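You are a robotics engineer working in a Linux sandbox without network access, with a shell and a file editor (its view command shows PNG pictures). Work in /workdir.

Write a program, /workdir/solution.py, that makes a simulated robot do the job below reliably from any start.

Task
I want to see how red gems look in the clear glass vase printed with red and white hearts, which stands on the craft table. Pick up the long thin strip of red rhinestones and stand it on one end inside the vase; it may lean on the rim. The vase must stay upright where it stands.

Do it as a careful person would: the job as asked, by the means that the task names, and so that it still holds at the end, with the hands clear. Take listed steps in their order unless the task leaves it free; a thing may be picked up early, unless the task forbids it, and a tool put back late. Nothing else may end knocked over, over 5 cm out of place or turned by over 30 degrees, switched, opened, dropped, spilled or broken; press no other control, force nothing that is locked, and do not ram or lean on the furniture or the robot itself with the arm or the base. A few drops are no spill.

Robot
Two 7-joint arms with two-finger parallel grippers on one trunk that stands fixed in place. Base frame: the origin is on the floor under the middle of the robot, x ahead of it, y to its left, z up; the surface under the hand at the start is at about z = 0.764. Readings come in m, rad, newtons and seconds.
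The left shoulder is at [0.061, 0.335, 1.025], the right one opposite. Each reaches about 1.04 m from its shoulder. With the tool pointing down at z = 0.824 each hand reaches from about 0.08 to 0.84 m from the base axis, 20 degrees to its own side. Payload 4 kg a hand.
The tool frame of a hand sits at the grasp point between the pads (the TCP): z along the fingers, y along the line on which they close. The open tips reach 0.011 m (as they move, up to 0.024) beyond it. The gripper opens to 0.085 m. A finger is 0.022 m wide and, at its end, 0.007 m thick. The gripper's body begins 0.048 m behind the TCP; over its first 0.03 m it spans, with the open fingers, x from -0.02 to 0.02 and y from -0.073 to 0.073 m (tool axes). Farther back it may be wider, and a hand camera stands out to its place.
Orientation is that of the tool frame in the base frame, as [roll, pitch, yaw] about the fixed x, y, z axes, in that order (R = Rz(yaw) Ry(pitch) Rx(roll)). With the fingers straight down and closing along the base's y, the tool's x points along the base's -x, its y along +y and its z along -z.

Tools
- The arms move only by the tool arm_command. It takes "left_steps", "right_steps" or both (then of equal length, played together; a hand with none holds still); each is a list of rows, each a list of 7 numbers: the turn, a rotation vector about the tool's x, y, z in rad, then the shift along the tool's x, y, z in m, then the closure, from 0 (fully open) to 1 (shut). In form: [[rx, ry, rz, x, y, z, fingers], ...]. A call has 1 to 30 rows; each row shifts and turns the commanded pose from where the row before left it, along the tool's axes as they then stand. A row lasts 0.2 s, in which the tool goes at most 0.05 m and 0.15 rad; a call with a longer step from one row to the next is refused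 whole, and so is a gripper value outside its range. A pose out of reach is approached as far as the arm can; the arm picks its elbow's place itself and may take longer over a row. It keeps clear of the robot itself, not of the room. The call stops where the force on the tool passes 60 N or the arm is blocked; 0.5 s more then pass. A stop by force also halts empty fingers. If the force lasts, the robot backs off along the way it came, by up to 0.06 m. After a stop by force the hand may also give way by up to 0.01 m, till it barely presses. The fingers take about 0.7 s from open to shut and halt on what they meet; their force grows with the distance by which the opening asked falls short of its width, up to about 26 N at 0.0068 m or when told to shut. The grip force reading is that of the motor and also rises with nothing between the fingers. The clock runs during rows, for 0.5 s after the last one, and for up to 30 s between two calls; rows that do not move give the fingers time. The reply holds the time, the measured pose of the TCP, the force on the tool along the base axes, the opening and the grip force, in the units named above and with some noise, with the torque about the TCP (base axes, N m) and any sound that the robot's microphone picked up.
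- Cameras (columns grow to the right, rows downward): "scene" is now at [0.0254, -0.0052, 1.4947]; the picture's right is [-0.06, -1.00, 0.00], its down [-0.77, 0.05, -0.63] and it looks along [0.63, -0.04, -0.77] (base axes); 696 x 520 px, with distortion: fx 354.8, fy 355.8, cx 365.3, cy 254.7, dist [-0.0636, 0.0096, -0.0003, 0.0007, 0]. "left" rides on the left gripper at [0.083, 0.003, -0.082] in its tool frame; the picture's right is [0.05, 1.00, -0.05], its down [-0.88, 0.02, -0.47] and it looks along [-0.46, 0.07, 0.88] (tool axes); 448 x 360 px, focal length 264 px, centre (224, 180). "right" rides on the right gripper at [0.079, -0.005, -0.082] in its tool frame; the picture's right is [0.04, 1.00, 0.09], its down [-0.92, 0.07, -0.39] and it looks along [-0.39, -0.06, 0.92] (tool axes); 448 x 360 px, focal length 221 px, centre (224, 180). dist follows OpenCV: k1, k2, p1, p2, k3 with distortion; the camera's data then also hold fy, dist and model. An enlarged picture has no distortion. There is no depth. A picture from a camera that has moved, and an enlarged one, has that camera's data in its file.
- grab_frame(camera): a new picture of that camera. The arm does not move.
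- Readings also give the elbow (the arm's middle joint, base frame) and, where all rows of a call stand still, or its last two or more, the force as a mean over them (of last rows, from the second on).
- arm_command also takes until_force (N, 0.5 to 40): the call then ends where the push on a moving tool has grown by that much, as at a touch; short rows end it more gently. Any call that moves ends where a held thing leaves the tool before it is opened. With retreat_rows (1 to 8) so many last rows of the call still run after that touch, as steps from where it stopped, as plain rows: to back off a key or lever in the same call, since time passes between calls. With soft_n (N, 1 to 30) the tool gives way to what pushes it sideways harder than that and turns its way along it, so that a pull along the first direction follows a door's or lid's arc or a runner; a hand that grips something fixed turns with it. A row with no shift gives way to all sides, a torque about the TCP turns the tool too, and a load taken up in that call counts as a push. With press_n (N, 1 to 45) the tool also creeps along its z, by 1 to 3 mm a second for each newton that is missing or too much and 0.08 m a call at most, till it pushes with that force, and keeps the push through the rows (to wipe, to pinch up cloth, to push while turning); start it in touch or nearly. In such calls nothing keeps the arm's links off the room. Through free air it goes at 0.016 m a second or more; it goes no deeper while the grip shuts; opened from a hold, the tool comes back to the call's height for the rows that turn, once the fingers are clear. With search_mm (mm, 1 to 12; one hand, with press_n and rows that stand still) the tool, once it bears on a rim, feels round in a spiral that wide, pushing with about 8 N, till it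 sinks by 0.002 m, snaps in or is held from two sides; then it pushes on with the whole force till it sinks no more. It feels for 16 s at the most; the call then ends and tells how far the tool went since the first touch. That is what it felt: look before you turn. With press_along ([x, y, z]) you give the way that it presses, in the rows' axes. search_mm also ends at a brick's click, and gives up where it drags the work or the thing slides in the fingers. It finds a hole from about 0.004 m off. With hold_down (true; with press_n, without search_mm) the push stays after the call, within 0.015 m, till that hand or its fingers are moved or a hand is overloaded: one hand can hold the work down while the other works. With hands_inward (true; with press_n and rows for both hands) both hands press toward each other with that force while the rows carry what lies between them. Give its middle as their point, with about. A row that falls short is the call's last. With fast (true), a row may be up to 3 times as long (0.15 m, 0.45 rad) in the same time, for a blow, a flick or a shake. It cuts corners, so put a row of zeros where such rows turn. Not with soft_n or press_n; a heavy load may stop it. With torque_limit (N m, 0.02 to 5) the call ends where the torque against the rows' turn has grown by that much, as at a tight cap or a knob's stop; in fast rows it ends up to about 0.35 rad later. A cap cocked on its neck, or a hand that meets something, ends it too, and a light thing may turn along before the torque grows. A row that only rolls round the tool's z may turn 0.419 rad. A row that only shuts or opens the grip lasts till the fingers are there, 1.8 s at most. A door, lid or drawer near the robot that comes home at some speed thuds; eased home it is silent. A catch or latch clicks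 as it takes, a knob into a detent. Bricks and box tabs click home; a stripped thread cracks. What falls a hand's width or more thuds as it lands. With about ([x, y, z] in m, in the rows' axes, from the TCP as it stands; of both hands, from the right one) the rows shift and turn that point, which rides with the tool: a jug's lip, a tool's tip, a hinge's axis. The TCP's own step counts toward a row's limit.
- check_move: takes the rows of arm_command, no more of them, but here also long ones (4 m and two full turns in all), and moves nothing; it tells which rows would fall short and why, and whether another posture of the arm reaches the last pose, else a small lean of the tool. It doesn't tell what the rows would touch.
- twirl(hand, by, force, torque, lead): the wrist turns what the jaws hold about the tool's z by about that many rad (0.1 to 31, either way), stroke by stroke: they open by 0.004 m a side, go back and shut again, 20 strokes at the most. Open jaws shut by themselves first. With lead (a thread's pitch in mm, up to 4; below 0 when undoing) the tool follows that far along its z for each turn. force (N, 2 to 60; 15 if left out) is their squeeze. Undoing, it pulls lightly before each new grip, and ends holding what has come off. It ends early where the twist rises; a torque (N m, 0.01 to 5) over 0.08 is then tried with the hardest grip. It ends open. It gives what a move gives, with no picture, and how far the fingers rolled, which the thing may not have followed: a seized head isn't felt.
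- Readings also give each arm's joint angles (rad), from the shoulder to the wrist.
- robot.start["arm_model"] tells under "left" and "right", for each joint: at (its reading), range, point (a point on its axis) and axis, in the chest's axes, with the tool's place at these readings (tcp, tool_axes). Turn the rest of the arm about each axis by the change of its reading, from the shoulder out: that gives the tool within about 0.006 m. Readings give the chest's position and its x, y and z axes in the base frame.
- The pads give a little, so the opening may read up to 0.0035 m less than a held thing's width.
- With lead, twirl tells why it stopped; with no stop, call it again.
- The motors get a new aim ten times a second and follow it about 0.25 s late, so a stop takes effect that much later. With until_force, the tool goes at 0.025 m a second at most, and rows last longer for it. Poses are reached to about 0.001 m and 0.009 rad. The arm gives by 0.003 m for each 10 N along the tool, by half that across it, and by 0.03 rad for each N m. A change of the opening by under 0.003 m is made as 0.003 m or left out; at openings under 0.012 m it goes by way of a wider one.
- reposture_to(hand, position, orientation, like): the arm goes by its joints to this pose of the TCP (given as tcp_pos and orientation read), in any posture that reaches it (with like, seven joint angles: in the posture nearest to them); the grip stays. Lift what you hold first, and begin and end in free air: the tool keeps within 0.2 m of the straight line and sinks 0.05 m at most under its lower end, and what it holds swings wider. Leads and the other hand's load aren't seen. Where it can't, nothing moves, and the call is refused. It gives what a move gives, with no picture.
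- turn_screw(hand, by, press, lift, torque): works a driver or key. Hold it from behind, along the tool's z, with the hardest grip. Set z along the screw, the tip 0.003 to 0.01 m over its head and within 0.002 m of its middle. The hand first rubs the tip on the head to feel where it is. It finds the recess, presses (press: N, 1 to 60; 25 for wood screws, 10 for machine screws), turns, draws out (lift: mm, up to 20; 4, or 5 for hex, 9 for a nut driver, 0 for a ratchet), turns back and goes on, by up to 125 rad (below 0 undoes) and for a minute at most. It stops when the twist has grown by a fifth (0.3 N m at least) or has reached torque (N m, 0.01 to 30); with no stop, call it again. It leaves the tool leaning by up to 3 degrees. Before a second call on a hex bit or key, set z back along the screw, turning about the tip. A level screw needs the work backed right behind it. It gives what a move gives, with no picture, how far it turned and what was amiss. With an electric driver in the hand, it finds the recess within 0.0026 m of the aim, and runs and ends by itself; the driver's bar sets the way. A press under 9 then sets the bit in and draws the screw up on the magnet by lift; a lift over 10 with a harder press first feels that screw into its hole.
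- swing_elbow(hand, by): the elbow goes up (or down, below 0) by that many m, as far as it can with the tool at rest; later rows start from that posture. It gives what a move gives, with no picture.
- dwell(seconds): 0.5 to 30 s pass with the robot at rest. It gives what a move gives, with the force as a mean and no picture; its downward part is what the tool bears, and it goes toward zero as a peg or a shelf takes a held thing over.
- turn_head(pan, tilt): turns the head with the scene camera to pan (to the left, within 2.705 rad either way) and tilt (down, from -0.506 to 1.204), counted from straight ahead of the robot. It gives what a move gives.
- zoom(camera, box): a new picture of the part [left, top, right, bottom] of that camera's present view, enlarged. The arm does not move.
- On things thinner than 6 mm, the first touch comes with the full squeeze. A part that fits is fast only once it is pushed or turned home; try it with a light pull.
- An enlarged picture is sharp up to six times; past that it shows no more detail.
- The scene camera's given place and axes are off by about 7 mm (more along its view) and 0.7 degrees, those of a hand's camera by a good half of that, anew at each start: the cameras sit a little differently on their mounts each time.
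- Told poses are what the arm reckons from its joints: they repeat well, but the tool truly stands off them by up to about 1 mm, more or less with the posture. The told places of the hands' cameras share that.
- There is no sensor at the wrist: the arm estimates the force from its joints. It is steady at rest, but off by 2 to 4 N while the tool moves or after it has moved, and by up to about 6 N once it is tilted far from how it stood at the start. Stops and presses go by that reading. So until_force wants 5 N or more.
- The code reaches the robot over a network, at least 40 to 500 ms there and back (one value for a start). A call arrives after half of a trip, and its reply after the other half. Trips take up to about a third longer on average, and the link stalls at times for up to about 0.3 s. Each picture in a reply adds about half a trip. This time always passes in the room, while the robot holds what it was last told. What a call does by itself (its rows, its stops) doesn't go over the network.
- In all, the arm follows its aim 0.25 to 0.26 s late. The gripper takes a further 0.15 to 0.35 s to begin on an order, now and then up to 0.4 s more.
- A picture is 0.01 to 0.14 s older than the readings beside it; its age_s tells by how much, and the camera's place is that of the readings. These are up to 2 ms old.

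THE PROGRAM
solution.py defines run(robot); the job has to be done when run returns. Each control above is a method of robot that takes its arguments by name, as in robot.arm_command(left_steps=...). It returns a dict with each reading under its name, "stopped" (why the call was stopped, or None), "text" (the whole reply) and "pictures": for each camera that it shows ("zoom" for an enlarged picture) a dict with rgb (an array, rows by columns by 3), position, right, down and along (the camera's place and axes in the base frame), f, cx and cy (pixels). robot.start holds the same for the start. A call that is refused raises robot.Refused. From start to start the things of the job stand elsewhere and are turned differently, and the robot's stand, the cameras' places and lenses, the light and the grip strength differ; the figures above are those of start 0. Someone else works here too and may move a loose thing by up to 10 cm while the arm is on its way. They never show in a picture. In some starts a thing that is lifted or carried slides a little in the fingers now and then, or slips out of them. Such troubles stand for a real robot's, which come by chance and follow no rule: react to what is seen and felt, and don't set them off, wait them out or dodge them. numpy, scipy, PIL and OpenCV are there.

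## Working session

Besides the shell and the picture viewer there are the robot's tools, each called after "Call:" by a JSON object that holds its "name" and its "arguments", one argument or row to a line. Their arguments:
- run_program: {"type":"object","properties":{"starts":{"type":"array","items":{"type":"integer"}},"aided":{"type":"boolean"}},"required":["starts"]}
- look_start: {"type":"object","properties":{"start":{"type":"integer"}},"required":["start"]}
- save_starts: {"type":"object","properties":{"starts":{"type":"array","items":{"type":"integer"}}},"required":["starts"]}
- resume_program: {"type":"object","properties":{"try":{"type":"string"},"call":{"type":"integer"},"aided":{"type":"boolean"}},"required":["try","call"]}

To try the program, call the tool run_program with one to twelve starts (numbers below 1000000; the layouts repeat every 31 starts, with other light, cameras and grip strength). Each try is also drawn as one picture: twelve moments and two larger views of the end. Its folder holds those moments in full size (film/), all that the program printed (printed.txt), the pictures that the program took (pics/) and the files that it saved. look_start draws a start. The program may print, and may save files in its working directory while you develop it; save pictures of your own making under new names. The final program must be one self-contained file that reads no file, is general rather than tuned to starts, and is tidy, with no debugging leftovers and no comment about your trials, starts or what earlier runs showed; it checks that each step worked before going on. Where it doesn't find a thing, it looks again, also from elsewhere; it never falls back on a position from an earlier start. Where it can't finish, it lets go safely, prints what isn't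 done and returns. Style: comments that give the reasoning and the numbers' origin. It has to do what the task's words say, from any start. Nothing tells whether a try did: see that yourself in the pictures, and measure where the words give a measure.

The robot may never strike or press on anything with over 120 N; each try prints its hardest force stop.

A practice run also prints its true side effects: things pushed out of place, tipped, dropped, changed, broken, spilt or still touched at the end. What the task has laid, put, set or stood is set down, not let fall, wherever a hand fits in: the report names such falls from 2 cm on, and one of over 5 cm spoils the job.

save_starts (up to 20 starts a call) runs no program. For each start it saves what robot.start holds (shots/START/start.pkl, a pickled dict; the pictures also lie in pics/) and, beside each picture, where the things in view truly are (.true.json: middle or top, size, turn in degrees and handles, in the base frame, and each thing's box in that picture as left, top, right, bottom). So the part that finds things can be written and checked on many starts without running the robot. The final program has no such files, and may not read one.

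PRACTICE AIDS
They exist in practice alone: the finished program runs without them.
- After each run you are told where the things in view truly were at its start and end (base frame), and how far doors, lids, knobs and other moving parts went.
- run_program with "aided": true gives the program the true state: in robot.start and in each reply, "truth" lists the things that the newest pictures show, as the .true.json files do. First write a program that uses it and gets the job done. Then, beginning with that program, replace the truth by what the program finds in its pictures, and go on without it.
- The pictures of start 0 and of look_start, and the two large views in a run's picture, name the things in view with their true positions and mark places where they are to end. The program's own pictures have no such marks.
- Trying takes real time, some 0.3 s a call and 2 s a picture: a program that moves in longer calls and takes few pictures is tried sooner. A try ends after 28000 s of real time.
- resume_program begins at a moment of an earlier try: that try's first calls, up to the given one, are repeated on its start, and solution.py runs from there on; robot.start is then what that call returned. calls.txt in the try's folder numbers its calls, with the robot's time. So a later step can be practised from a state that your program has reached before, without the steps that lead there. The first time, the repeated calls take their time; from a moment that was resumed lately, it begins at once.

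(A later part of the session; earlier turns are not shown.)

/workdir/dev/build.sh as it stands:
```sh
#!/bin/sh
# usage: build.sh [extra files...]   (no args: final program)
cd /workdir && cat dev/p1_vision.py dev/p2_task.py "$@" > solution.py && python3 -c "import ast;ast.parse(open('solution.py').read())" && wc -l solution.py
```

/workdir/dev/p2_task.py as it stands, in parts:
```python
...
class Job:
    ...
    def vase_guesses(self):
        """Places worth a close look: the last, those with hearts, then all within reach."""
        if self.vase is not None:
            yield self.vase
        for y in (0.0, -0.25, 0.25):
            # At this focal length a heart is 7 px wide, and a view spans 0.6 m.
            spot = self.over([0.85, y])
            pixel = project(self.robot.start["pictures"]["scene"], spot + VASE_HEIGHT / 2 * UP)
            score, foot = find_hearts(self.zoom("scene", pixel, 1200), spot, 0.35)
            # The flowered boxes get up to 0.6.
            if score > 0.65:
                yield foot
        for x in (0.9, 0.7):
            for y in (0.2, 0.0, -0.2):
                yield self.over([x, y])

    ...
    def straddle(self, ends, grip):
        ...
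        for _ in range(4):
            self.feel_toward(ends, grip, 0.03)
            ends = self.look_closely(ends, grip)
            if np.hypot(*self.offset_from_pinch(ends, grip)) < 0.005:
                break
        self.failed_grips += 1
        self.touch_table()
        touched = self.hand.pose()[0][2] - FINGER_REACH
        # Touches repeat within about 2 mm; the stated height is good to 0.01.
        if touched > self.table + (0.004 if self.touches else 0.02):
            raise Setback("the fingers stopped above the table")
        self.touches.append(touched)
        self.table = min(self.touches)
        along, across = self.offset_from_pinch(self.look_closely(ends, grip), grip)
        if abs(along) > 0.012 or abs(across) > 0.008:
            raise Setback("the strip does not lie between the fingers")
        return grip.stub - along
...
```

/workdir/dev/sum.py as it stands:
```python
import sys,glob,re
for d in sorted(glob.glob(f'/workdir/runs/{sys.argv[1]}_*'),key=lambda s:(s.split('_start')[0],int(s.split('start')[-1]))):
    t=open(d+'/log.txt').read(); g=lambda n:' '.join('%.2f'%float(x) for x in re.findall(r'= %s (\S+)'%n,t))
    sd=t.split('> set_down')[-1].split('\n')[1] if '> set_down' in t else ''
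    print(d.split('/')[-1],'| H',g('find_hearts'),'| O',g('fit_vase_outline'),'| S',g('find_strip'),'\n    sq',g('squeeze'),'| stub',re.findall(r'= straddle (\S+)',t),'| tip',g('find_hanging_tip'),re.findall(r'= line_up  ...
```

```bash
cd /workdir && python3 dev/sum.py 021; dev/lg 021_start90 200 | grep -n -B42 -A30 "PRINT Setback: the right arm stopped"
```

```text
021_start32 | H 0.94 0.89 0.85 0.93 0.95 | O 0.55 0.58 0.61 0.61 0.58 0.58 | S 0.23 0.25 0.14 0.13 0.23 0.24 0.14 0.13 
    sq 0.37 5.50 3.73 | stub ['0.0318', '0.0302'] | tip 0.13 ['0.2400'] | stand 1.00 | floorstop ["TEST ('slack', 1)", 'Setback: the pinch on the strip has gone slack.']
021_start33 | H 1.00 0.99 0.98 0.98 | O 0.50 0.52 0.52 0.51 0.52 | S 0.19 0.25 0.17 0.14 0.23 0.26 0.15 0.12 
    sq 1.00 1.37 1.63 0.10 3.57 0.63 0.37 0.40 0.47 3.97 | stub ['0.0314', '0.0322'] | tip 0.14 ['0.2360'] | stand 1.00 | floorstop ["TEST ('tilt',)"]
021_start34 | H 0.99 0.87 0.78 0.73 0.74 0.83 | O 0.52 0.57 0.57 0.55 0.58 0.57 0.58 0.54 0.53 | S 0.24 0.22 0.12 0.10 0.23 0.24 0.17 0.14 
    sq 3.83 6.20 | stub ['0.0310', '0.0330'] | tip 0.13 0.13 ['0.2262', '0.2281'] | stand 0.26 1.00 | floorstop ["TEST ('slack', 8)", 'Setback: the pinch on the strip has gone slack.']
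021_start38 | H 1.00 0.98 0.98 0.97 0.98 | O 0.60 0.58 0.59 0.59 0.56 0.55 | S 0.23 0.24 0.15 0.12 0.24 0.24 0.17 0.14 
    sq 1.97 1.07 4.13 0.10 0.13 3.03 | stub ['0.0303', '0.0317'] | tip 0.12 ['0.2320'] | stand 1.00 | floorstop ["TEST ('drop', 2)", 'Setback: the pinch on the strip has gone slack.']
021_start58 | H 0.47 0.98 0.98 0.98 0.99 0.99 | O 0.62 0.65 0.64 0.65 0.63 0.57 | S 0.22 0.24 0.16 0.12 0.20 0.24 0.16 0.13 
    sq 0.07 0.20 1.00 2.13 2.50 | stub ['0.0302', '0.0333'] | tip 0.16 ['0.2340'] | stand 0.98  ["TEST ('slack', 3)", 'Setback: the pinch on the strip has gone slack.']
021_start90 | H 0.95 0.97 0.96 0.95 0.97 0.97 | O 0.56 0.54 0.52 0.55 0.56 0.53 0.53 | S 0.24 0.24 0.12 0.07 0.24 0.25 0.13 0.08 0.24 0.25 0.13 0.09 
    sq 5.00 9.70 0.53 6.97 0.07 5.87 | stub ['0.0302', '0.0318', '0.0304'] | tip 0.12 ['0.2300'] | stand 1.00  ["TEST ('slack', 5)", 'Setback: the pinch on the strip has gone slack.', 'Setback: the right arm stopped in row 5 (right hand): the held thing left the tool; the commanded pose is now the measured one.']
95-    arm r 101.2 [0.4179, -0.0616, 0.9039] F [2.0, 0.8, 1.5] w 0.0851 0.1 
96-> look_again
97-    grab_frame right ([0.511, -0.077, 0.765], 169.0, [0.763, 0.766]) ([0.757, -0.218, 0.836], -174.0, [0.763, 0.909])
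98-  = find_strip 0.2467 [[ 0.3753 -0.0511  0.7634] [ 0.631  -0.0985  0.7634]]
99-  = look_again [[ 0.3753 -0.0511  0.7634] [ 0.631  -0.0985  0.7634]]
100-> offset_from_pinch
101-  = offset_from_pinch -0.0137 0.0026
102-    arm r 104.2 [0.4182, -0.0615, 0.9047] F [2.1, 1.1, 1.9] w 0.0324 0.6 
103-    arm r 108.5 [0.4049, -0.0569, 0.8138] F [0.6, 0.6, 1.1] w 0.0324 0.6 
104-> look_closely
105-    grab_frame right ([0.511, -0.077, 0.765], 169.0, [0.763, 0.766]) ([0.757, -0.218, 0.836], -174.0, [0.763, 0.909])
106-  = find_strip 0.1267 [[ 0.3739 -0.0504  0.7634] [ 0.5113 -0.0771  0.7634]]
107-  = look_closely [[ 0.3739 -0.0504  0.7634] [ 0.5113 -0.0771  0.7634]]
108-> offset_from_pinch
109-  = offset_from_pinch -0.0016 0.0005
110-> touch_table
111-    arm r 113.0 [0.4047, -0.0562, 0.7856] F [1.7, 0.2, 1.4] w 0.032 0.2 stopped in row 17 (right hand): the force on the tool changed by as much as was asked; the commanded pose now lies on the row's 
112-> look_closely
113-    grab_frame right ([0.511, -0.077, 0.765], 169.0, [0.763, 0.766]) ([0.757, -0.218, 0.836], -174.0, [0.763, 0.909])
114-  = find_strip 0.0844 [[ 0.3734 -0.0503  0.7631] [ 0.4696 -0.069   0.7631]]
115-  = look_closely [[ 0.3734 -0.0503  0.7631] [ 0.4696 -0.069   0.7631]]
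116-> offset_from_pinch
117-  = offset_from_pinch -0.0018 -0.0002
118-  = straddle 0.0318
119-> pinch
120-    arm r 115.6 [0.4049, -0.0558, 0.7868] F [1.8, 0.2, 2.9] w 0.0079 10.0 
121-    arm r 116.5 [0.4048, -0.0563, 0.7868] F [1.7, 0.8, 3.3] w 0.0079 9.5 
122-    arm r 117.3 [0.405, -0.0564, 0.7868] F [1.6, 0.7, 3.3] w 0.0079 9.6 
123-  = squeeze 9.7000
124-    arm r 119.2 [0.405, -0.056, 0.7868] F [1.6, 0.7, 3.2] w 0.0124 0.0 
125-    arm r 121.8 [0.4048, -0.0562, 0.7872] F [1.2, 0.6, 3.8] w 0.0072 0.8 
126-    arm r 122.6 [0.4048, -0.0562, 0.7872] F [1.2, 0.6, 3.8] w 0.0072 0.5 
127-    arm r 123.5 [0.4048, -0.0562, 0.7872] F [1.2, 0.7, 3.8] w 0.0072 0.3 
128-  = squeeze 0.5333
129-    arm r 125.5 [0.4045, -0.0564, 0.7868] F [1.2, 0.4, 3.6] w 0.0131 0.4 
130-    arm r 127.4 [0.4046, -0.0566, 0.7867] F [1.2, 0.0, 3.8] w 0.0079 6.6 
131-    arm r 128.3 [0.4046, -0.0565, 0.7867] F [1.2, 0.0, 3.8] w 0.0079 7.2 
132-    arm r 129.1 [0.4046, -0.0565, 0.7867] F [1.2, 0.0, 3.8] w 0.0079 7.1 
133-  = squeeze 6.9667
134-> swing_round
135-> lift_to_turning_place
136-    arm r 130.8 [0.4043, -0.0569, 0.8856] F [-0.3, 0.2, 0.4] w 0.0068 0.0 stopped in row 5 (right hand): the held thing left the tool; the commanded pose is now the measured one
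137:PRINT Setback: the right arm stopped in row 5 (right hand): the held thing left the tool; the commanded pose is now the measured one.
138-    arm r 131.7 [0.4043, -0.0569, 0.8856] F [0.0, 0.5, 0.5] w 0.0068 0.1 
139-    arm r 132.6 [0.4044, -0.0569, 0.8856] F [0.1, 0.5, 0.6] w 0.0068 0.1 
140-  = squeeze 0.0667
141-> let_go
142-    arm r 134.6 [0.4044, -0.0569, 0.8856] F [0.1, 0.5, 0.5] w 0.0295 0.0 
143-    arm r 135.8 [0.4039, -0.0572, 0.9059] F [0.9, 0.6, 0.8] w 0.0301 0.1 
144-    arm r 137.4 [0.4104, -0.0519, 1.1019] F [0.9, 1.1, 0.5] w 0.0301 0.0 
145-    arm r 139.9 [0.4102, -0.0522, 1.1015] F [0.5, 0.9, 0.6] w 0.0851 0.0 
146-> strip_stands
147-> locate_vase
148-> watch_vase
149-    zoom left ([0.51, -0.078, 0.765], 169.0, [0.763, 0.766]) ([0.757, -0.218, 0.836], -174.0, [0.763, 0.909])
150-  = find_hearts 0.9540 [ 0.7595 -0.2235  0.7616]
151-  = fit_vase_outline 0.5158 [ 0.7595 -0.228   0.7616]
152-  = watch_vase <pic>
153-  = locate_vase <pic>
154-  = strip_stands False
155-> locate_strip
156-    grab_frame right ([0.51, -0.078, 0.765], 169.0, [0.763, 0.766]) ([0.757, -0.218, 0.836], -174.0, [0.763, 0.909])
157-  = find_strip 0.2372 [[ 0.3733 -0.0508  0.7631] [ 0.629  -0.0981  0.7631]]
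158-  = locate_strip [[ 0.3733 -0.0508  0.7631] [ 0.629  -0.0981  0.7631]]
159-> plan_grip
160-  = plan_grip [[ 0.3733 -0.0508  0.7631] [ 0.629  -0.0981  0.7631]] 0.0300 0.0000
161-> straddle
162-    rep r 142.5 [0.4092, -0.0507, 1.1015] F [1.3, 1.0, 0.9] w 0.0851 0.1 
163-    arm r 144.2 [0.4031, -0.0561, 0.9036] F [1.3, 0.0, 1.0] w 0.0851 0.0 
164-> look_again
165-    grab_frame right ([0.51, -0.078, 0.765], 169.0, [0.763, 0.766]) ([0.757, -0.218, 0.836], -174.0, [0.763, 0.909])
166-  = find_strip 0.2489 [[ 0.374  -0.0529  0.7631] [ 0.6296 -0.1003  0.7631]]
167-  = look_again [[ 0.374  -0.0529  0.7631] [ 0.6296 -0.1003  0.7631]]
```

View /workdir/runs/021_start90/film.png

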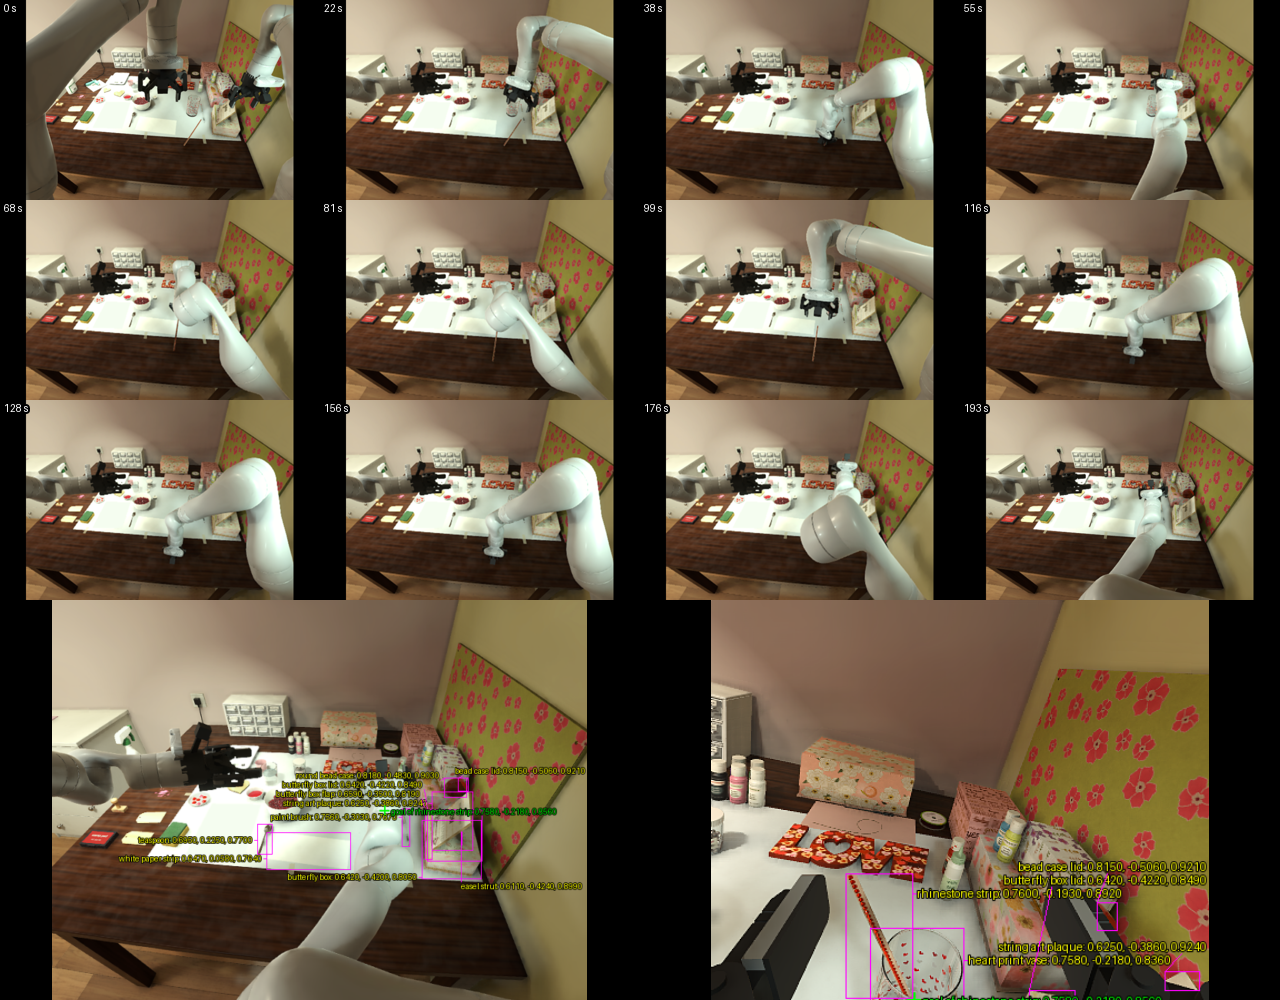

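```bash
cd /workdir && python3 - <<'E'
p='dev/p2_task.py'
s=open(p).read()
def rep(a,b):
    global s
    assert s.count(a)==1,a
    s=s.replace(a,b)
rep("# The flowered boxes get up to 0.6.","# A flower print has red marks too, but also round the patch, which costs up to 0.5.")
rep("# Touches repeat within about 2 mm; the stated height is good to 0.01.","# A touch is good to 0.002, by which the arm gives; the stated height to 0.01.")
open(p,'w').write(s)
E
dev/build.sh; awk 'length>100{print FILENAME": "FNR}' solution.py; python3 -m pyflakes solution.py 2>&1 | head; cp solution.py dev/final_v2.py; grep -n -i "start [0-9]\|trial\|debug\|truth\|open(" solution.py
```

```text
943 solution.py
python3.13: No module named pyflakes
```

Call:
{"name": "run_program", "arguments": {
  "starts": [140,141,142,143,144,145,146,147,148,151,152,153]
}}

```text
start 140: the program ran to its end; ended at 73 s after 37 calls; force stops 0; side effects: none; picture: runs/022_start140/film.png
truly, at the start (base frame, m): rhinestone strip middle [0.659, -0.076, 0.756], turned 178.0 degrees; heart print vase middle [1.02, -0.061, 0.828], turned 123.0 degrees; string art plaque middle [0.763, -0.301, 0.913], turned 162.0 degrees; white paper strip middle [0.695, 0.11, 0.755], its own corners [[0.63, 0.246, 0.755], [0.635, -0.029, 0.755], [0.76, -0.027, 0.755], [0.755, 0.248, 0.755]], 100% lying open; easel strut middle [0.751, -0.338, 0.889], turned to 45.2 degrees (shut 0.0, open 45.0)
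truly, at the end (base frame, m): rhinestone strip middle [1.021, -0.035, 0.884], turned 95.0 degrees; heart print vase middle [1.02, -0.061, 0.828], turned 123.0 degrees; gem bowl middle [0.868, 0.26, 0.794], turned -85.0 degrees; teaspoon middle [0.729, 0.287, 0.762], turned 23.0 degrees; string art plaque middle [0.763, -0.301, 0.913], turned 162.0 degrees; white paper strip middle [0.695, 0.11, 0.755], its own corners [[0.63, 0.246, 0.755], [0.635, -0.029, 0.755], [0.76, -0.027, 0.755], [0.755, 0.248, 0.755]], 100% lying open; LED tea light middle [1.03, 0.192, 0.772], turned -97.0 degrees; butterfly box flap middle [0.796, -0.263, 0.811], turned to -0.0 degrees (shut 0.0, open 95.0); paint brush middle [0.859, -0.213, 0.759], turned 5.0 degrees; LED tea light middle [1.029, 0.281, 0.772], turned -96.0 degrees; easel strut middle [0.751, -0.338, 0.889], turned to 45.2 degrees (shut 0.0, open 45.0); paint dish middle [0.94, 0.392, 0.768], turned -95.0 degrees; butterfly box lid middle [0.782, -0.336, 0.841], turned to -0.0 degrees (shut 0.0, open 115.0); nozzle cap middle [1.146, -0.213, 0.865], turned -92.0 degrees; round bead case middle [0.959, -0.382, 0.896], turned -85.0 degrees; rinse cup middle [1.067, 0.362, 0.798], turned -66.0 degrees
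truly, parts that move: easel strut turns from 0 (shut) to 45 (open) degrees: 45.2 at the start, 45.2 to 45.2 on the way, 45.2 at the end; butterfly box flap turns from 0 (shut) to 95 (open) degrees: -0 at the start, -0 to -0 on the way, -0 at the end; butterfly box lid turns from 0 (shut) to 115 (open) degrees: -0 at the start, -0 to -0 on the way, -0 at the end; bead case lid turns from 0 (shut) to 130 (open) degrees: -0 at the start, -0 to -0 on the way, -0 at the end; rose print box flap turns from 0 (shut) to 95 (open) degrees: 0 at the start, 0 to 0 on the way, 0 at the end; rose print box lid turns from 0 (shut) to 115 (open) degrees: -0 at the start, -0 to -0 on the way, -0 at the end
Done: the strip stands in the vase.

start 141: the program ran to its end; ended at 87 s after 34 calls; force stops 0; side effects: none; picture: runs/022_start141/film.png
truly, at the start (base frame, m): rhinestone strip middle [0.639, -0.227, 0.757], turned 42.0 degrees; heart print vase middle [0.837, -0.052, 0.828], turned -178.0 degrees; white paper strip middle [0.705, 0.01, 0.756], its own corners [[0.66, 0.154, 0.756], [0.625, -0.118, 0.756], [0.749, -0.134, 0.756], [0.784, 0.138, 0.756]], 100% lying open
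truly, at the end (base frame, m): rhinestone strip middle [0.835, -0.026, 0.884], turned -81.0 degrees; heart print vase middle [0.838, -0.052, 0.828], turned -178.0 degrees; white paper strip middle [0.705, 0.01, 0.756], its own corners [[0.66, 0.154, 0.756], [0.625, -0.118, 0.756], [0.749, -0.134, 0.756], [0.784, 0.138, 0.756]], 100% lying open; teaspoon middle [0.782, 0.211, 0.763], turned -1.0 degrees; gem bowl middle [0.894, 0.128, 0.795], turned -110.0 degrees; white paper sheet middle [0.805, 0.35, 0.756], its own corners [[0.666, 0.458, 0.756], [0.665, 0.242, 0.756], [0.944, 0.241, 0.756], [0.945, 0.457, 0.756]], 100% lying open
truly, parts that move: butterfly box flap turns from 0 (shut) to 95 (open) degrees: -0 at the start, -0 to -0 on the way, -0 at the end; butterfly box lid turns from 0 (shut) to 115 (open) degrees: -0 at the start, -0 to -0 on the way, -0 at the end; bead case lid turns from 0 (shut) to 130 (open) degrees: -0 at the start, -0 to -0 on the way, -0 at the end
Done: the strip stands in the vase.

start 142: the program ran to its end; ended at 105 s after 53 calls; force stops 0; side effects: none; picture: runs/022_start142/film.png
truly, at the start (base frame, m): rhinestone strip middle [0.703, -0.106, 0.763], turned -175.0 degrees; heart print vase middle [0.932, -0.004, 0.834], turned 40.0 degrees; string art plaque middle [0.761, -0.368, 0.918], turned 176.0 degrees; white paper strip middle [0.726, 0.073, 0.762], its own corners [[0.67, 0.213, 0.762], [0.658, -0.062, 0.762], [0.783, -0.067, 0.762], [0.795, 0.208, 0.762]], 100% lying open
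truly, at the end (base frame, m): rhinestone strip middle [0.924, 0.021, 0.89], turned 103.0 degrees; heart print vase middle [0.932, -0.004, 0.834], turned 40.0 degrees; teaspoon middle [0.786, 0.262, 0.769], turned 20.0 degrees; gem bowl middle [0.915, 0.203, 0.801], turned -45.0 degrees; white paper strip middle [0.726, 0.073, 0.762], its own corners [[0.67, 0.213, 0.762], [0.658, -0.062, 0.762], [0.783, -0.067, 0.762], [0.795, 0.208, 0.762]], 100% lying open; white paper sheet middle [0.797, 0.42, 0.762], its own corners [[0.649, 0.517, 0.762], [0.667, 0.301, 0.762], [0.945, 0.323, 0.762], [0.928, 0.539, 0.762]], 100% lying open; paint dish middle [0.988, 0.335, 0.775], turned -96.0 degrees; string art plaque middle [0.761, -0.368, 0.918], turned 176.0 degrees; LED tea light middle [1.038, 0.138, 0.779], turned -122.0 degrees; butterfly box flap middle [0.784, -0.322, 0.817], turned to -0.0 degrees (shut 0.0, open 95.0); paint brush middle [0.796, -0.278, 0.766], turned -4.0 degrees
truly, parts that move: butterfly box flap turns from 0 (shut) to 95 (open) degrees: -0 at the start, -0 to -0 on the way, -0 at the end; butterfly box lid turns from 0 (shut) to 115 (open) degrees: -0 at the start, -0 to -0 on the way, -0 at the end; rose print box flap turns from 0 (shut) to 95 (open) degrees: 0 at the start, 0 to 0 on the way, 0 at the end
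Done: the strip stands in the vase.

start 143: the program ran to its end; ended at 82 s after 44 calls; force stops 0; side effects: none; picture: runs/022_start143/film.png
truly, at the start (base frame, m): rhinestone strip middle [0.553, -0.277, 0.758], turned 154.0 degrees; heart print vase middle [0.899, -0.137, 0.83], turned 143.0 degrees; string art plaque middle [0.615, -0.446, 0.91], turned 168.0 degrees; easel strut middle [0.607, -0.481, 0.888], turned to 45.2 degrees (shut 0.0, open 45.0)
truly, at the end (base frame, m): rhinestone strip middle [0.9, -0.111, 0.886], turned 96.0 degrees; heart print vase middle [0.899, -0.137, 0.83], turned 143.0 degrees; gem bowl middle [0.818, 0.084, 0.796], turned -139.0 degrees; teaspoon middle [0.704, 0.162, 0.764], turned 7.0 degrees; white paper strip middle [0.627, -0.023, 0.757], its own corners [[0.591, 0.124, 0.757], [0.541, -0.147, 0.757], [0.664, -0.169, 0.757], [0.714, 0.101, 0.757]], 100% lying open; LED tea light middle [0.913, -0.006, 0.775], turned -128.0 degrees; white paper sheet middle [0.745, 0.311, 0.757], its own corners [[0.613, 0.427, 0.757], [0.6, 0.212, 0.757], [0.878, 0.195, 0.757], [0.891, 0.411, 0.757]], 100% lying open; paint dish middle [0.946, 0.174, 0.771], turned -133.0 degrees; string art plaque middle [0.615, -0.446, 0.91], turned 168.0 degrees; paint brush middle [0.675, -0.348, 0.761], turned -17.0 degrees; butterfly box flap middle [0.644, -0.403, 0.813], turned to -0.0 degrees (shut 0.0, open 95.0); LED tea light middle [1.003, 0.099, 0.775], turned -142.0 degrees
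truly, parts that move: easel strut turns from 0 (shut) to 45 (open) degrees: 45.2 at the start, 45.2 to 45.2 on the way, 45.2 at the end; butterfly box flap turns from 0 (shut) to 95 (open) degrees: -0 at the start, -0 to -0 on the way, -0 at the end; butterfly box lid turns from 0 (shut) to 115 (open) degrees: -0 at the start, -0 to -0 on the way, -0 at the end; rose print box flap turns from 0 (shut) to 95 (open) degrees: 0 at the start, 0 to 0 on the way, 0 at the end
Done: the strip stands in the vase.

start 144: the program ran to its end; ended at 81 s after 41 calls; force stops 0; side effects: none; picture: runs/022_start144/film.png
truly, at the start (base frame, m): rhinestone strip middle [0.644, -0.178, 0.766], turned -3.0 degrees; heart print vase middle [0.883, -0.131, 0.837], turned 43.0 degrees; white paper strip middle [0.675, 0.038, 0.764], its own corners [[0.629, 0.182, 0.764], [0.596, -0.091, 0.764], [0.72, -0.106, 0.764], [0.753, 0.167, 0.764]], 100% lying open; string art plaque middle [0.695, -0.392, 0.922], turned 163.0 degrees
truly, at the end (base frame, m): rhinestone strip middle [0.889, -0.106, 0.893], turned -108.0 degrees; heart print vase middle [0.883, -0.13, 0.837], turned 43.0 degrees; teaspoon middle [0.711, 0.227, 0.771], turned 8.0 degrees; gem bowl middle [0.861, 0.16, 0.804], turned -126.0 degrees; string art plaque middle [0.695, -0.392, 0.922], turned 163.0 degrees; white paper strip middle [0.675, 0.038, 0.764], its own corners [[0.629, 0.182, 0.764], [0.596, -0.091, 0.764], [0.72, -0.106, 0.764], [0.753, 0.167, 0.764]], 100% lying open; butterfly box flap middle [0.727, -0.354, 0.82], turned to -0.0 degrees (shut 0.0, open 95.0); white paper sheet middle [0.772, 0.379, 0.764], its own corners [[0.632, 0.487, 0.764], [0.633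, 0.271, 0.764], [0.912, 0.271, 0.764], [0.911, 0.487, 0.764]], 100% lying open; paint brush middle [0.755, -0.335, 0.768], turned -11.0 degrees; butterfly box lid middle [0.714, -0.427, 0.85], turned to -0.0 degrees (shut 0.0, open 115.0); LED tea light middle [0.975, 0.089, 0.782], turned -127.0 degrees; paint dish middle [0.975, 0.234, 0.778], turned -71.0 degrees; nozzle cap middle [1.049, -0.306, 0.874], turned -90.0 degrees
truly, parts that move: butterfly box flap turns from 0 (shut) to 95 (open) degrees: -0 at the start, -0 to -0 on the way, -0 at the end; butterfly box lid turns from 0 (shut) to 115 (open) degrees: -0 at the start, -0 to -0 on the way, -0 at the end; rose print box flap turns from 0 (shut) to 95 (open) degrees: 0 at the start, 0 to 0 on the way, 0 at the end
Done: the strip stands in the vase.

start 145: the program ran to its end; ended at 118 s after 58 calls; force stops 0; side effects: none; picture: runs/022_start145/film.png
truly, at the start (base frame, m): rhinestone strip middle [0.608, -0.222, 0.767], turned -4.0 degrees; heart print vase middle [0.998, -0.109, 0.838], turned 107.0 degrees; white paper strip middle [0.662, 0.091, 0.766], its own corners [[0.603, 0.23, 0.766], [0.596, -0.044, 0.766], [0.721, -0.048, 0.766], [0.728, 0.227, 0.766]], 100% lying open
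truly, at the end (base frame, m): rhinestone strip middle [1.002, -0.084, 0.894], turned -101.0 degrees; heart print vase middle [0.998, -0.109, 0.838], turned 107.0 degrees; gem bowl middle [0.841, 0.228, 0.805], turned -98.0 degrees; nozzle cap middle [1.043, -0.208, 0.875], turned -137.0 degrees; LED tea light middle [0.949, 0.168, 0.783], turned -120.0 degrees; jar lid middle [1.072, 0.178, 0.832], turned -54.0 degrees; string art plaque middle [0.726, -0.364, 0.928], turned 179.0 degrees; teaspoon middle [0.689, 0.288, 0.773], turned -9.0 degrees; LED tea light middle [1.005, 0.248, 0.783], turned -57.0 degrees; glue bottle middle [1.043, -0.208, 0.817], turned -137.0 degrees; white paper strip middle [0.662, 0.091, 0.766], its own corners [[0.603, 0.23, 0.766], [0.596, -0.044, 0.766], [0.721, -0.048, 0.766], [0.728, 0.227, 0.766]], 100% lying open; paint brush middle [0.804, -0.249, 0.77], turned 16.0 degrees; pearl bead jar middle [1.072, 0.178, 0.8], turned -54.0 degrees; butterfly box flap middle [0.746, -0.318, 0.821], turned to -0.0 degrees (shut 0.0, open 95.0); paint dish middle [0.965, 0.354, 0.779], turned -76.0 degrees; round bead case middle [0.904, -0.412, 0.907], turned -88.0 degrees
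truly, parts that move: easel strut turns from 0 (shut) to 45 (open) degrees: 45.2 at the start, 45.2 to 45.2 on the way, 45.2 at the end; butterfly box flap turns from 0 (shut) to 95 (open) degrees: -0 at the start, -0 to -0 on the way, -0 at the end; butterfly box lid turns from 0 (shut) to 115 (open) degrees: -0 at the start, -0 to -0 on the way, -0 at the end; bead case lid turns from 0 (shut) to 130 (open) degrees: -0 at the start, -0 to -0 on the way, -0 at the end; rose print box flap turns from 0 (shut) to 95 (open) degrees: 0 at the start, 0 to 0 on the way, 0 at the end; rose print box lid turns from 0 (shut) to 115 (open) degrees: -0 at the start, -0 to -0 on the way, -0 at the end
Done: the strip stands in the vase.

start 146: the program ran to its end; ended at 94 s after 41 calls; force stops 0; side effects: none; picture: runs/022_start146/film.png
truly, at the start (base frame, m): rhinestone strip middle [0.591, -0.124, 0.755], turned 19.0 degrees; heart print vase middle [0.877, 0.116, 0.827], turned -90.0 degrees; white paper strip middle [0.633, 0.15, 0.754], its own corners [[0.567, 0.286, 0.754], [0.573, 0.011, 0.754], [0.698, 0.014, 0.754], [0.692, 0.289, 0.754]], 100% lying open; string art plaque middle [0.718, -0.29, 0.908], turned 178.0 degrees
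truly, at the end (base frame, m): rhinestone strip middle [0.866, 0.14, 0.883], turned -69.0 degrees; heart print vase middle [0.877, 0.116, 0.827], turned -90.0 degrees; gem bowl middle [0.804, 0.295, 0.793], turned -50.0 degrees; teaspoon middle [0.65, 0.351, 0.761], turned 12.0 degrees; white paper strip middle [0.633, 0.15, 0.754], its own corners [[0.567, 0.286, 0.754], [0.573, 0.011, 0.754], [0.698, 0.014, 0.754], [0.692, 0.289, 0.754]], 100% lying open; white paper sheet middle [0.68, 0.501, 0.754], its own corners [[0.526, 0.587, 0.754], [0.558, 0.374, 0.754], [0.834, 0.414, 0.754], [0.802, 0.628, 0.754]], 100% lying open; paint dish middle [0.958, 0.425, 0.768], turned -133.0 degrees; LED tea light middle [0.964, 0.24, 0.772], turned -99.0 degrees; string art plaque middle [0.718, -0.29, 0.908], turned 178.0 degrees; LED tea light middle [1.002, 0.315, 0.772], turned -66.0 degrees; large wooden heart middle [0.923, 0.537, 0.757], turned -68.0 degrees; butterfly box flap middle [0.739, -0.244, 0.81], turned to -0.0 degrees (shut 0.0, open 95.0)
truly, parts that move: easel strut turns from 0 (shut) to 45 (open) degrees: 45.2 at the start, 45.2 to 45.2 on the way, 45.2 at the end; butterfly box flap turns from 0 (shut) to 95 (open) degrees: -0 at the start, -0 to -0 on the way, -0 at the end; butterfly box lid turns from 0 (shut) to 115 (open) degrees: -0 at the start, -0 to -0 on the way, -0 at the end; bead case lid turns from 0 (shut) to 130 (open) degrees: -0 at the start, -0 to -0 on the way, -0 at the end; rose print box flap turns from 0 (shut) to 95 (open) degrees: 0 at the start, 0 to 0 on the way, 0 at the end
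Done: the strip stands in the vase.

start 147: the program ran to its end; ended at 74 s after 44 calls; force stops 0; side effects: none; picture: runs/022_start147/film.png
truly, at the start (base frame, m): rhinestone strip middle [0.769, -0.199, 0.768], turned -13.0 degrees; heart print vase middle [1.049, -0.147, 0.84], turned 105.0 degrees; string art plaque middle [0.722, -0.337, 0.92], turned 177.0 degrees
truly, at the end (base frame, m): rhinestone strip middle [1.042, -0.121, 0.896], turned -85.0 degrees; heart print vase middle [1.049, -0.147, 0.84], turned 105.0 degrees; gem bowl middle [0.866, 0.261, 0.806], turned -119.0 degrees; nozzle cap middle [1.119, -0.219, 0.876], turned -117.0 degrees; bottle cap middle [1.124, -0.326, 0.953], turned -126.0 degrees; round bead case middle [0.923, -0.391, 0.908], turned -90.0 degrees; wild flower box lid middle [1.036, -0.389, 0.945], turned 180.0 degrees; string art plaque middle [0.722, -0.337, 0.92], turned 177.0 degrees; bead case lid middle [0.923, -0.416, 0.927], turned to -0.0 degrees (shut 0.0, open 130.0); LED tea light middle [1.004, 0.195, 0.784], turned -66.0 degrees; rose print box flap middle [1.064, -0.292, 0.839], turned to 0.0 degrees (shut 0.0, open 95.0); bottle cap middle [1.159, -0.326, 0.953], turned -125.0 degrees; paint bottle middle [1.124, -0.326, 0.912], turned -126.0 degrees; butterfly box flap middle [0.744, -0.291, 0.823], turned to -0.0 degrees (shut 0.0, open 95.0); wild flower box middle [1.036, -0.389, 0.916], turned 180.0 degrees; paint brush middle [0.789, -0.24, 0.771], turned -7.0 degrees
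truly, parts that move: easel strut turns from 0 (shut) to 45 (open) degrees: 45.2 at the start, 45.2 to 45.2 on the way, 45.2 at the end; butterfly box flap turns from 0 (shut) to 95 (open) degrees: -0 at the start, -0 to -0 on the way, -0 at the end; butterfly box lid turns from 0 (shut) to 115 (open) degrees: -0 at the start, -0 to -0 on the way, -0 at the end; bead case lid turns from 0 (shut) to 130 (open) degrees: -0 at the start, -0 to -0 on the way, -0 at the end; rose print box flap turns from 0 (shut) to 95 (open) degrees: 0 at the start, 0 to 0 on the way, 0 at the end; rose print box lid turns from 0 (shut) to 115 (open) degrees: -0 at the start, -0 to -0 on the way, -0 at the end
Done: the strip stands in the vase.

start 148: the program ran to its end; ended at 179 s after 104 calls; force stops 0; side effects: none; picture: runs/022_start148/film.png
truly, at the start (base frame, m): rhinestone strip middle [0.627, -0.13, 0.753], turned -32.0 degrees; heart print vase middle [1.02, -0.01, 0.824], turned -177.0 degrees
truly, at the end (base frame, m): rhinestone strip middle [1.021, 0.016, 0.877], turned -96.0 degrees; heart print vase middle [1.02, -0.01, 0.824], turned -177.0 degrees; gem bowl middle [0.868, 0.257, 0.791], turned -89.0 degrees; teaspoon middle [0.754, 0.331, 0.758], turned 4.0 degrees; LED tea light middle [0.968, 0.176, 0.769], turned -49.0 degrees; white paper strip middle [0.695, 0.125, 0.752], its own corners [[0.638, 0.264, 0.752], [0.627, -0.01, 0.752], [0.752, -0.015, 0.752], [0.763, 0.259, 0.752]], 100% lying open; paint dish middle [0.957, 0.405, 0.765], turned -130.0 degrees; LED tea light middle [1.071, 0.261, 0.769], turned -42.0 degrees; white paper sheet middle [0.764, 0.472, 0.752], its own corners [[0.617, 0.568, 0.752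], [0.634, 0.353, 0.752], [0.912, 0.376, 0.752], [0.895, 0.591, 0.752]], 100% lying open; rinse cup middle [1.092, 0.385, 0.794], turned -63.0 degrees; jar lid middle [1.173, 0.291, 0.818], turned -80.0 degrees
truly, parts that move: butterfly box flap turns from 0 (shut) to 95 (open) degrees: -0 at the start, -0 to -0 on the way, -0 at the end; butterfly box lid turns from 0 (shut) to 115 (open) degrees: -0 at the start, -0 to -0 on the way, -0 at the end; bead case lid turns from 0 (shut) to 130 (open) degrees: -0 at the start, -0 to -0 on the way, -0 at the end; rose print box flap turns from 0 (shut) to 95 (open) degrees: 0 at the start, 0 to 0 on the way, 0 at the end; rose print box lid turns from 0 (shut) to 115 (open) degrees: -0 at the start, -0 to -0 on the way, -0 at the end; easel strut turns from 0 (shut) to 45 (open) degrees: 45.2 at the start, 45.2 to 45.2 on the way, 45.2 at the end
Setback: the strip is not seen to stand in the vase.
Setback: the strip was not found.
Setback: the strip was not found.
Setback: the strip was not found.
Setback: the strip was not found.
Setback: the strip was not found.
Setback: the strip was not found.
Setback: the strip was not found.
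Not done: the strip is not seen to stand in the vase.

start 151: the program ran to its end; ended at 100 s after 62 calls; force stops 0; side effects: none; picture: runs/022_start151/film.png
truly, at the start (base frame, m): rhinestone strip middle [0.624, -0.115, 0.762], turned 2.0 degrees; heart print vase middle [0.602, -0.229, 0.834], turned 96.0 degrees; string art plaque middle [0.645, -0.396, 0.92], turned 168.0 degrees; easel strut middle [0.637, -0.435, 0.896], turned to 45.2 degrees (shut 0.0, open 45.0)
truly, at the end (base frame, m): rhinestone strip middle [0.607, -0.204, 0.89], turned -106.0 degrees; heart print vase middle [0.602, -0.229, 0.834], turned 96.0 degrees; string art plaque middle [0.645, -0.396, 0.92], turned 168.0 degrees; butterfly box flap middle [0.674, -0.355, 0.817], turned to -0.0 degrees (shut 0.0, open 95.0); butterfly box lid middle [0.668, -0.429, 0.846], turned to -0.0 degrees (shut 0.0, open 115.0); white paper strip middle [0.65, 0.051, 0.761], its own corners [[0.604, 0.195, 0.761], [0.571, -0.078, 0.761], [0.695, -0.093, 0.761], [0.728, 0.18, 0.761]], 100% lying open
truly, parts that move: easel strut turns from 0 (shut) to 45 (open) degrees: 45.2 at the start, 45.2 to 45.2 on the way, 45.2 at the end; butterfly box flap turns from 0 (shut) to 95 (open) degrees: -0 at the start, -0 to -0 on the way, -0 at the end; butterfly box lid turns from 0 (shut) to 115 (open) degrees: -0 at the start, -0 to -0 on the way, -0 at the end; bead case lid turns from 0 (shut) to 130 (open) degrees: -0 at the start, -0 to -0 on the way, -0 at the end
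Done: the strip stands in the vase.

start 152: the program ran to its end; ended at 93 s after 41 calls; force stops 0; side effects: none; picture: runs/022_start152/film.png
truly, at the start (base frame, m): rhinestone strip middle [0.586, -0.203, 0.765], turned -36.0 degrees; heart print vase middle [0.757, -0.218, 0.836], turned -174.0 degrees; string art plaque middle [0.625, -0.386, 0.924], turned 160.0 degrees; easel strut middle [0.611, -0.424, 0.899], turned to 45.2 degrees (shut 0.0, open 45.0); butterfly box lid middle [0.642, -0.422, 0.849], turned to -0.0 degrees (shut 0.0, open 115.0); butterfly box flap middle [0.659, -0.35, 0.819], turned to -0.0 degrees (shut 0.0, open 95.0); butterfly box middle [0.642, -0.42, 0.805], turned 167.0 degrees; bead case lid middle [0.815, -0.506, 0.921], turned to -0.0 degrees (shut 0.0, open 130.0); white paper strip middle [0.645, 0.048, 0.764], its own corners [[0.605, 0.193, 0.764], [0.561, -0.078, 0.764], [0.684, -0.098, 0.764], [0.728, 0.173, 0.764]], 100% lying open; round bead case middle [0.818, -0.483, 0.903], turned -95.0 degrees
truly, at the end (base frame, m): rhinestone strip middle [0.761, -0.193, 0.892], turned -100.0 degrees; heart print vase middle [0.757, -0.218, 0.836], turned -174.0 degrees; string art plaque middle [0.625, -0.386, 0.924], turned 160.0 degrees; butterfly box flap middle [0.659, -0.35, 0.819], turned to -0.0 degrees (shut 0.0, open 95.0); butterfly box lid middle [0.642, -0.422, 0.849], turned to -0.0 degrees (shut 0.0, open 115.0); white paper strip middle [0.645, 0.048, 0.764], its own corners [[0.605, 0.193, 0.764], [0.561, -0.078, 0.764], [0.684, -0.098, 0.764], [0.728, 0.173, 0.764]], 100% lying open; paint brush middle [0.756, -0.303, 0.767], turned -5.0 degrees; teaspoon middle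 [0.695, 0.225, 0.77], turned -9.0 degrees; butterfly box middle [0.642, -0.42, 0.805], turned 167.0 degrees; round bead case middle [0.818, -0.483, 0.903], turned -95.0 degrees; bead case lid middle [0.815, -0.506, 0.921], turned to -0.0 degrees (shut 0.0, open 130.0)
truly, parts that move: easel strut turns from 0 (shut) to 45 (open) degrees: 45.2 at the start, 45.2 to 45.2 on the way, 45.2 at the end; butterfly box lid turns from 0 (shut) to 115 (open) degrees: -0 at the start, -0 to -0 on the way, -0 at the end; butterfly box flap turns from 0 (shut) to 95 (open) degrees: -0 at the start, -0 to -0 on the way, -0 at the end; bead case lid turns from 0 (shut) to 130 (open) degrees: -0 at the start, -0 to -0 on the way, -0 at the end; rose print box flap turns from 0 (shut) to 95 (open) degrees: 0 at the start, 0 to 0 on the way, 0 at the end; rose print box lid turns from 0 (shut) to 115 (open) degrees: -0 at the start, -0 to -0 on the way, -0 at the end
Done: the strip stands in the vase.

start 153: the program ran to its end; ended at 207 s after 125 calls; force stops 0; side effects: none; picture: runs/022_start153/film.png
truly, at the start (base frame, m): rhinestone strip middle [0.809, -0.138, 0.769], turned 0.0 degrees; heart print vase middle [0.805, 0.065, 0.84], turned 16.0 degrees
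truly, at the end (base frame, m): rhinestone strip middle [0.798, 0.09, 0.896], turned -76.0 degrees; heart print vase middle [0.805, 0.065, 0.84], turned 16.0 degrees; teaspoon middle [0.746, 0.294, 0.775], turned 2.0 degrees; white paper strip middle [0.679, 0.09, 0.768], its own corners [[0.627, 0.232, 0.768], [0.606, -0.043, 0.768], [0.731, -0.052, 0.768], [0.752, 0.222, 0.768]], 100% lying open; white paper sheet middle [0.762, 0.434, 0.768], its own corners [[0.617, 0.536, 0.768], [0.627, 0.32, 0.768], [0.906, 0.333, 0.768], [0.896, 0.548, 0.768]], 100% lying open; gem bowl middle [0.863, 0.216, 0.807], turned -90.0 degrees; sponge middle [0.698, 0.61, 0.784]; paint dish middle [0.997, 0.343, 0.781], turned -104.0 degrees
truly, parts that move: butterfly box flap turns from 0 (shut) to 95 (open) degrees: -0 at the start, -0 to -0 on the way, -0 at the end; butterfly box lid turns from 0 (shut) to 115 (open) degrees: -0 at the start, -0 to -0 on the way, -0 at the end; bead case lid turns from 0 (shut) to 130 (open) degrees: -0 at the start, -0 to -0 on the way, -0 at the end; rose print box flap turns from 0 (shut) to 95 (open) degrees: 0 at the start, 0 to 0 on the way, 0 at the end; easel strut turns from 0 (shut) to 45 (open) degrees: 45.2 at the start, 45.2 to 45.2 on the way, 45.2 at the end
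Setback: the strip is no longer under the hand.
Done: the strip stands in the vase.
```

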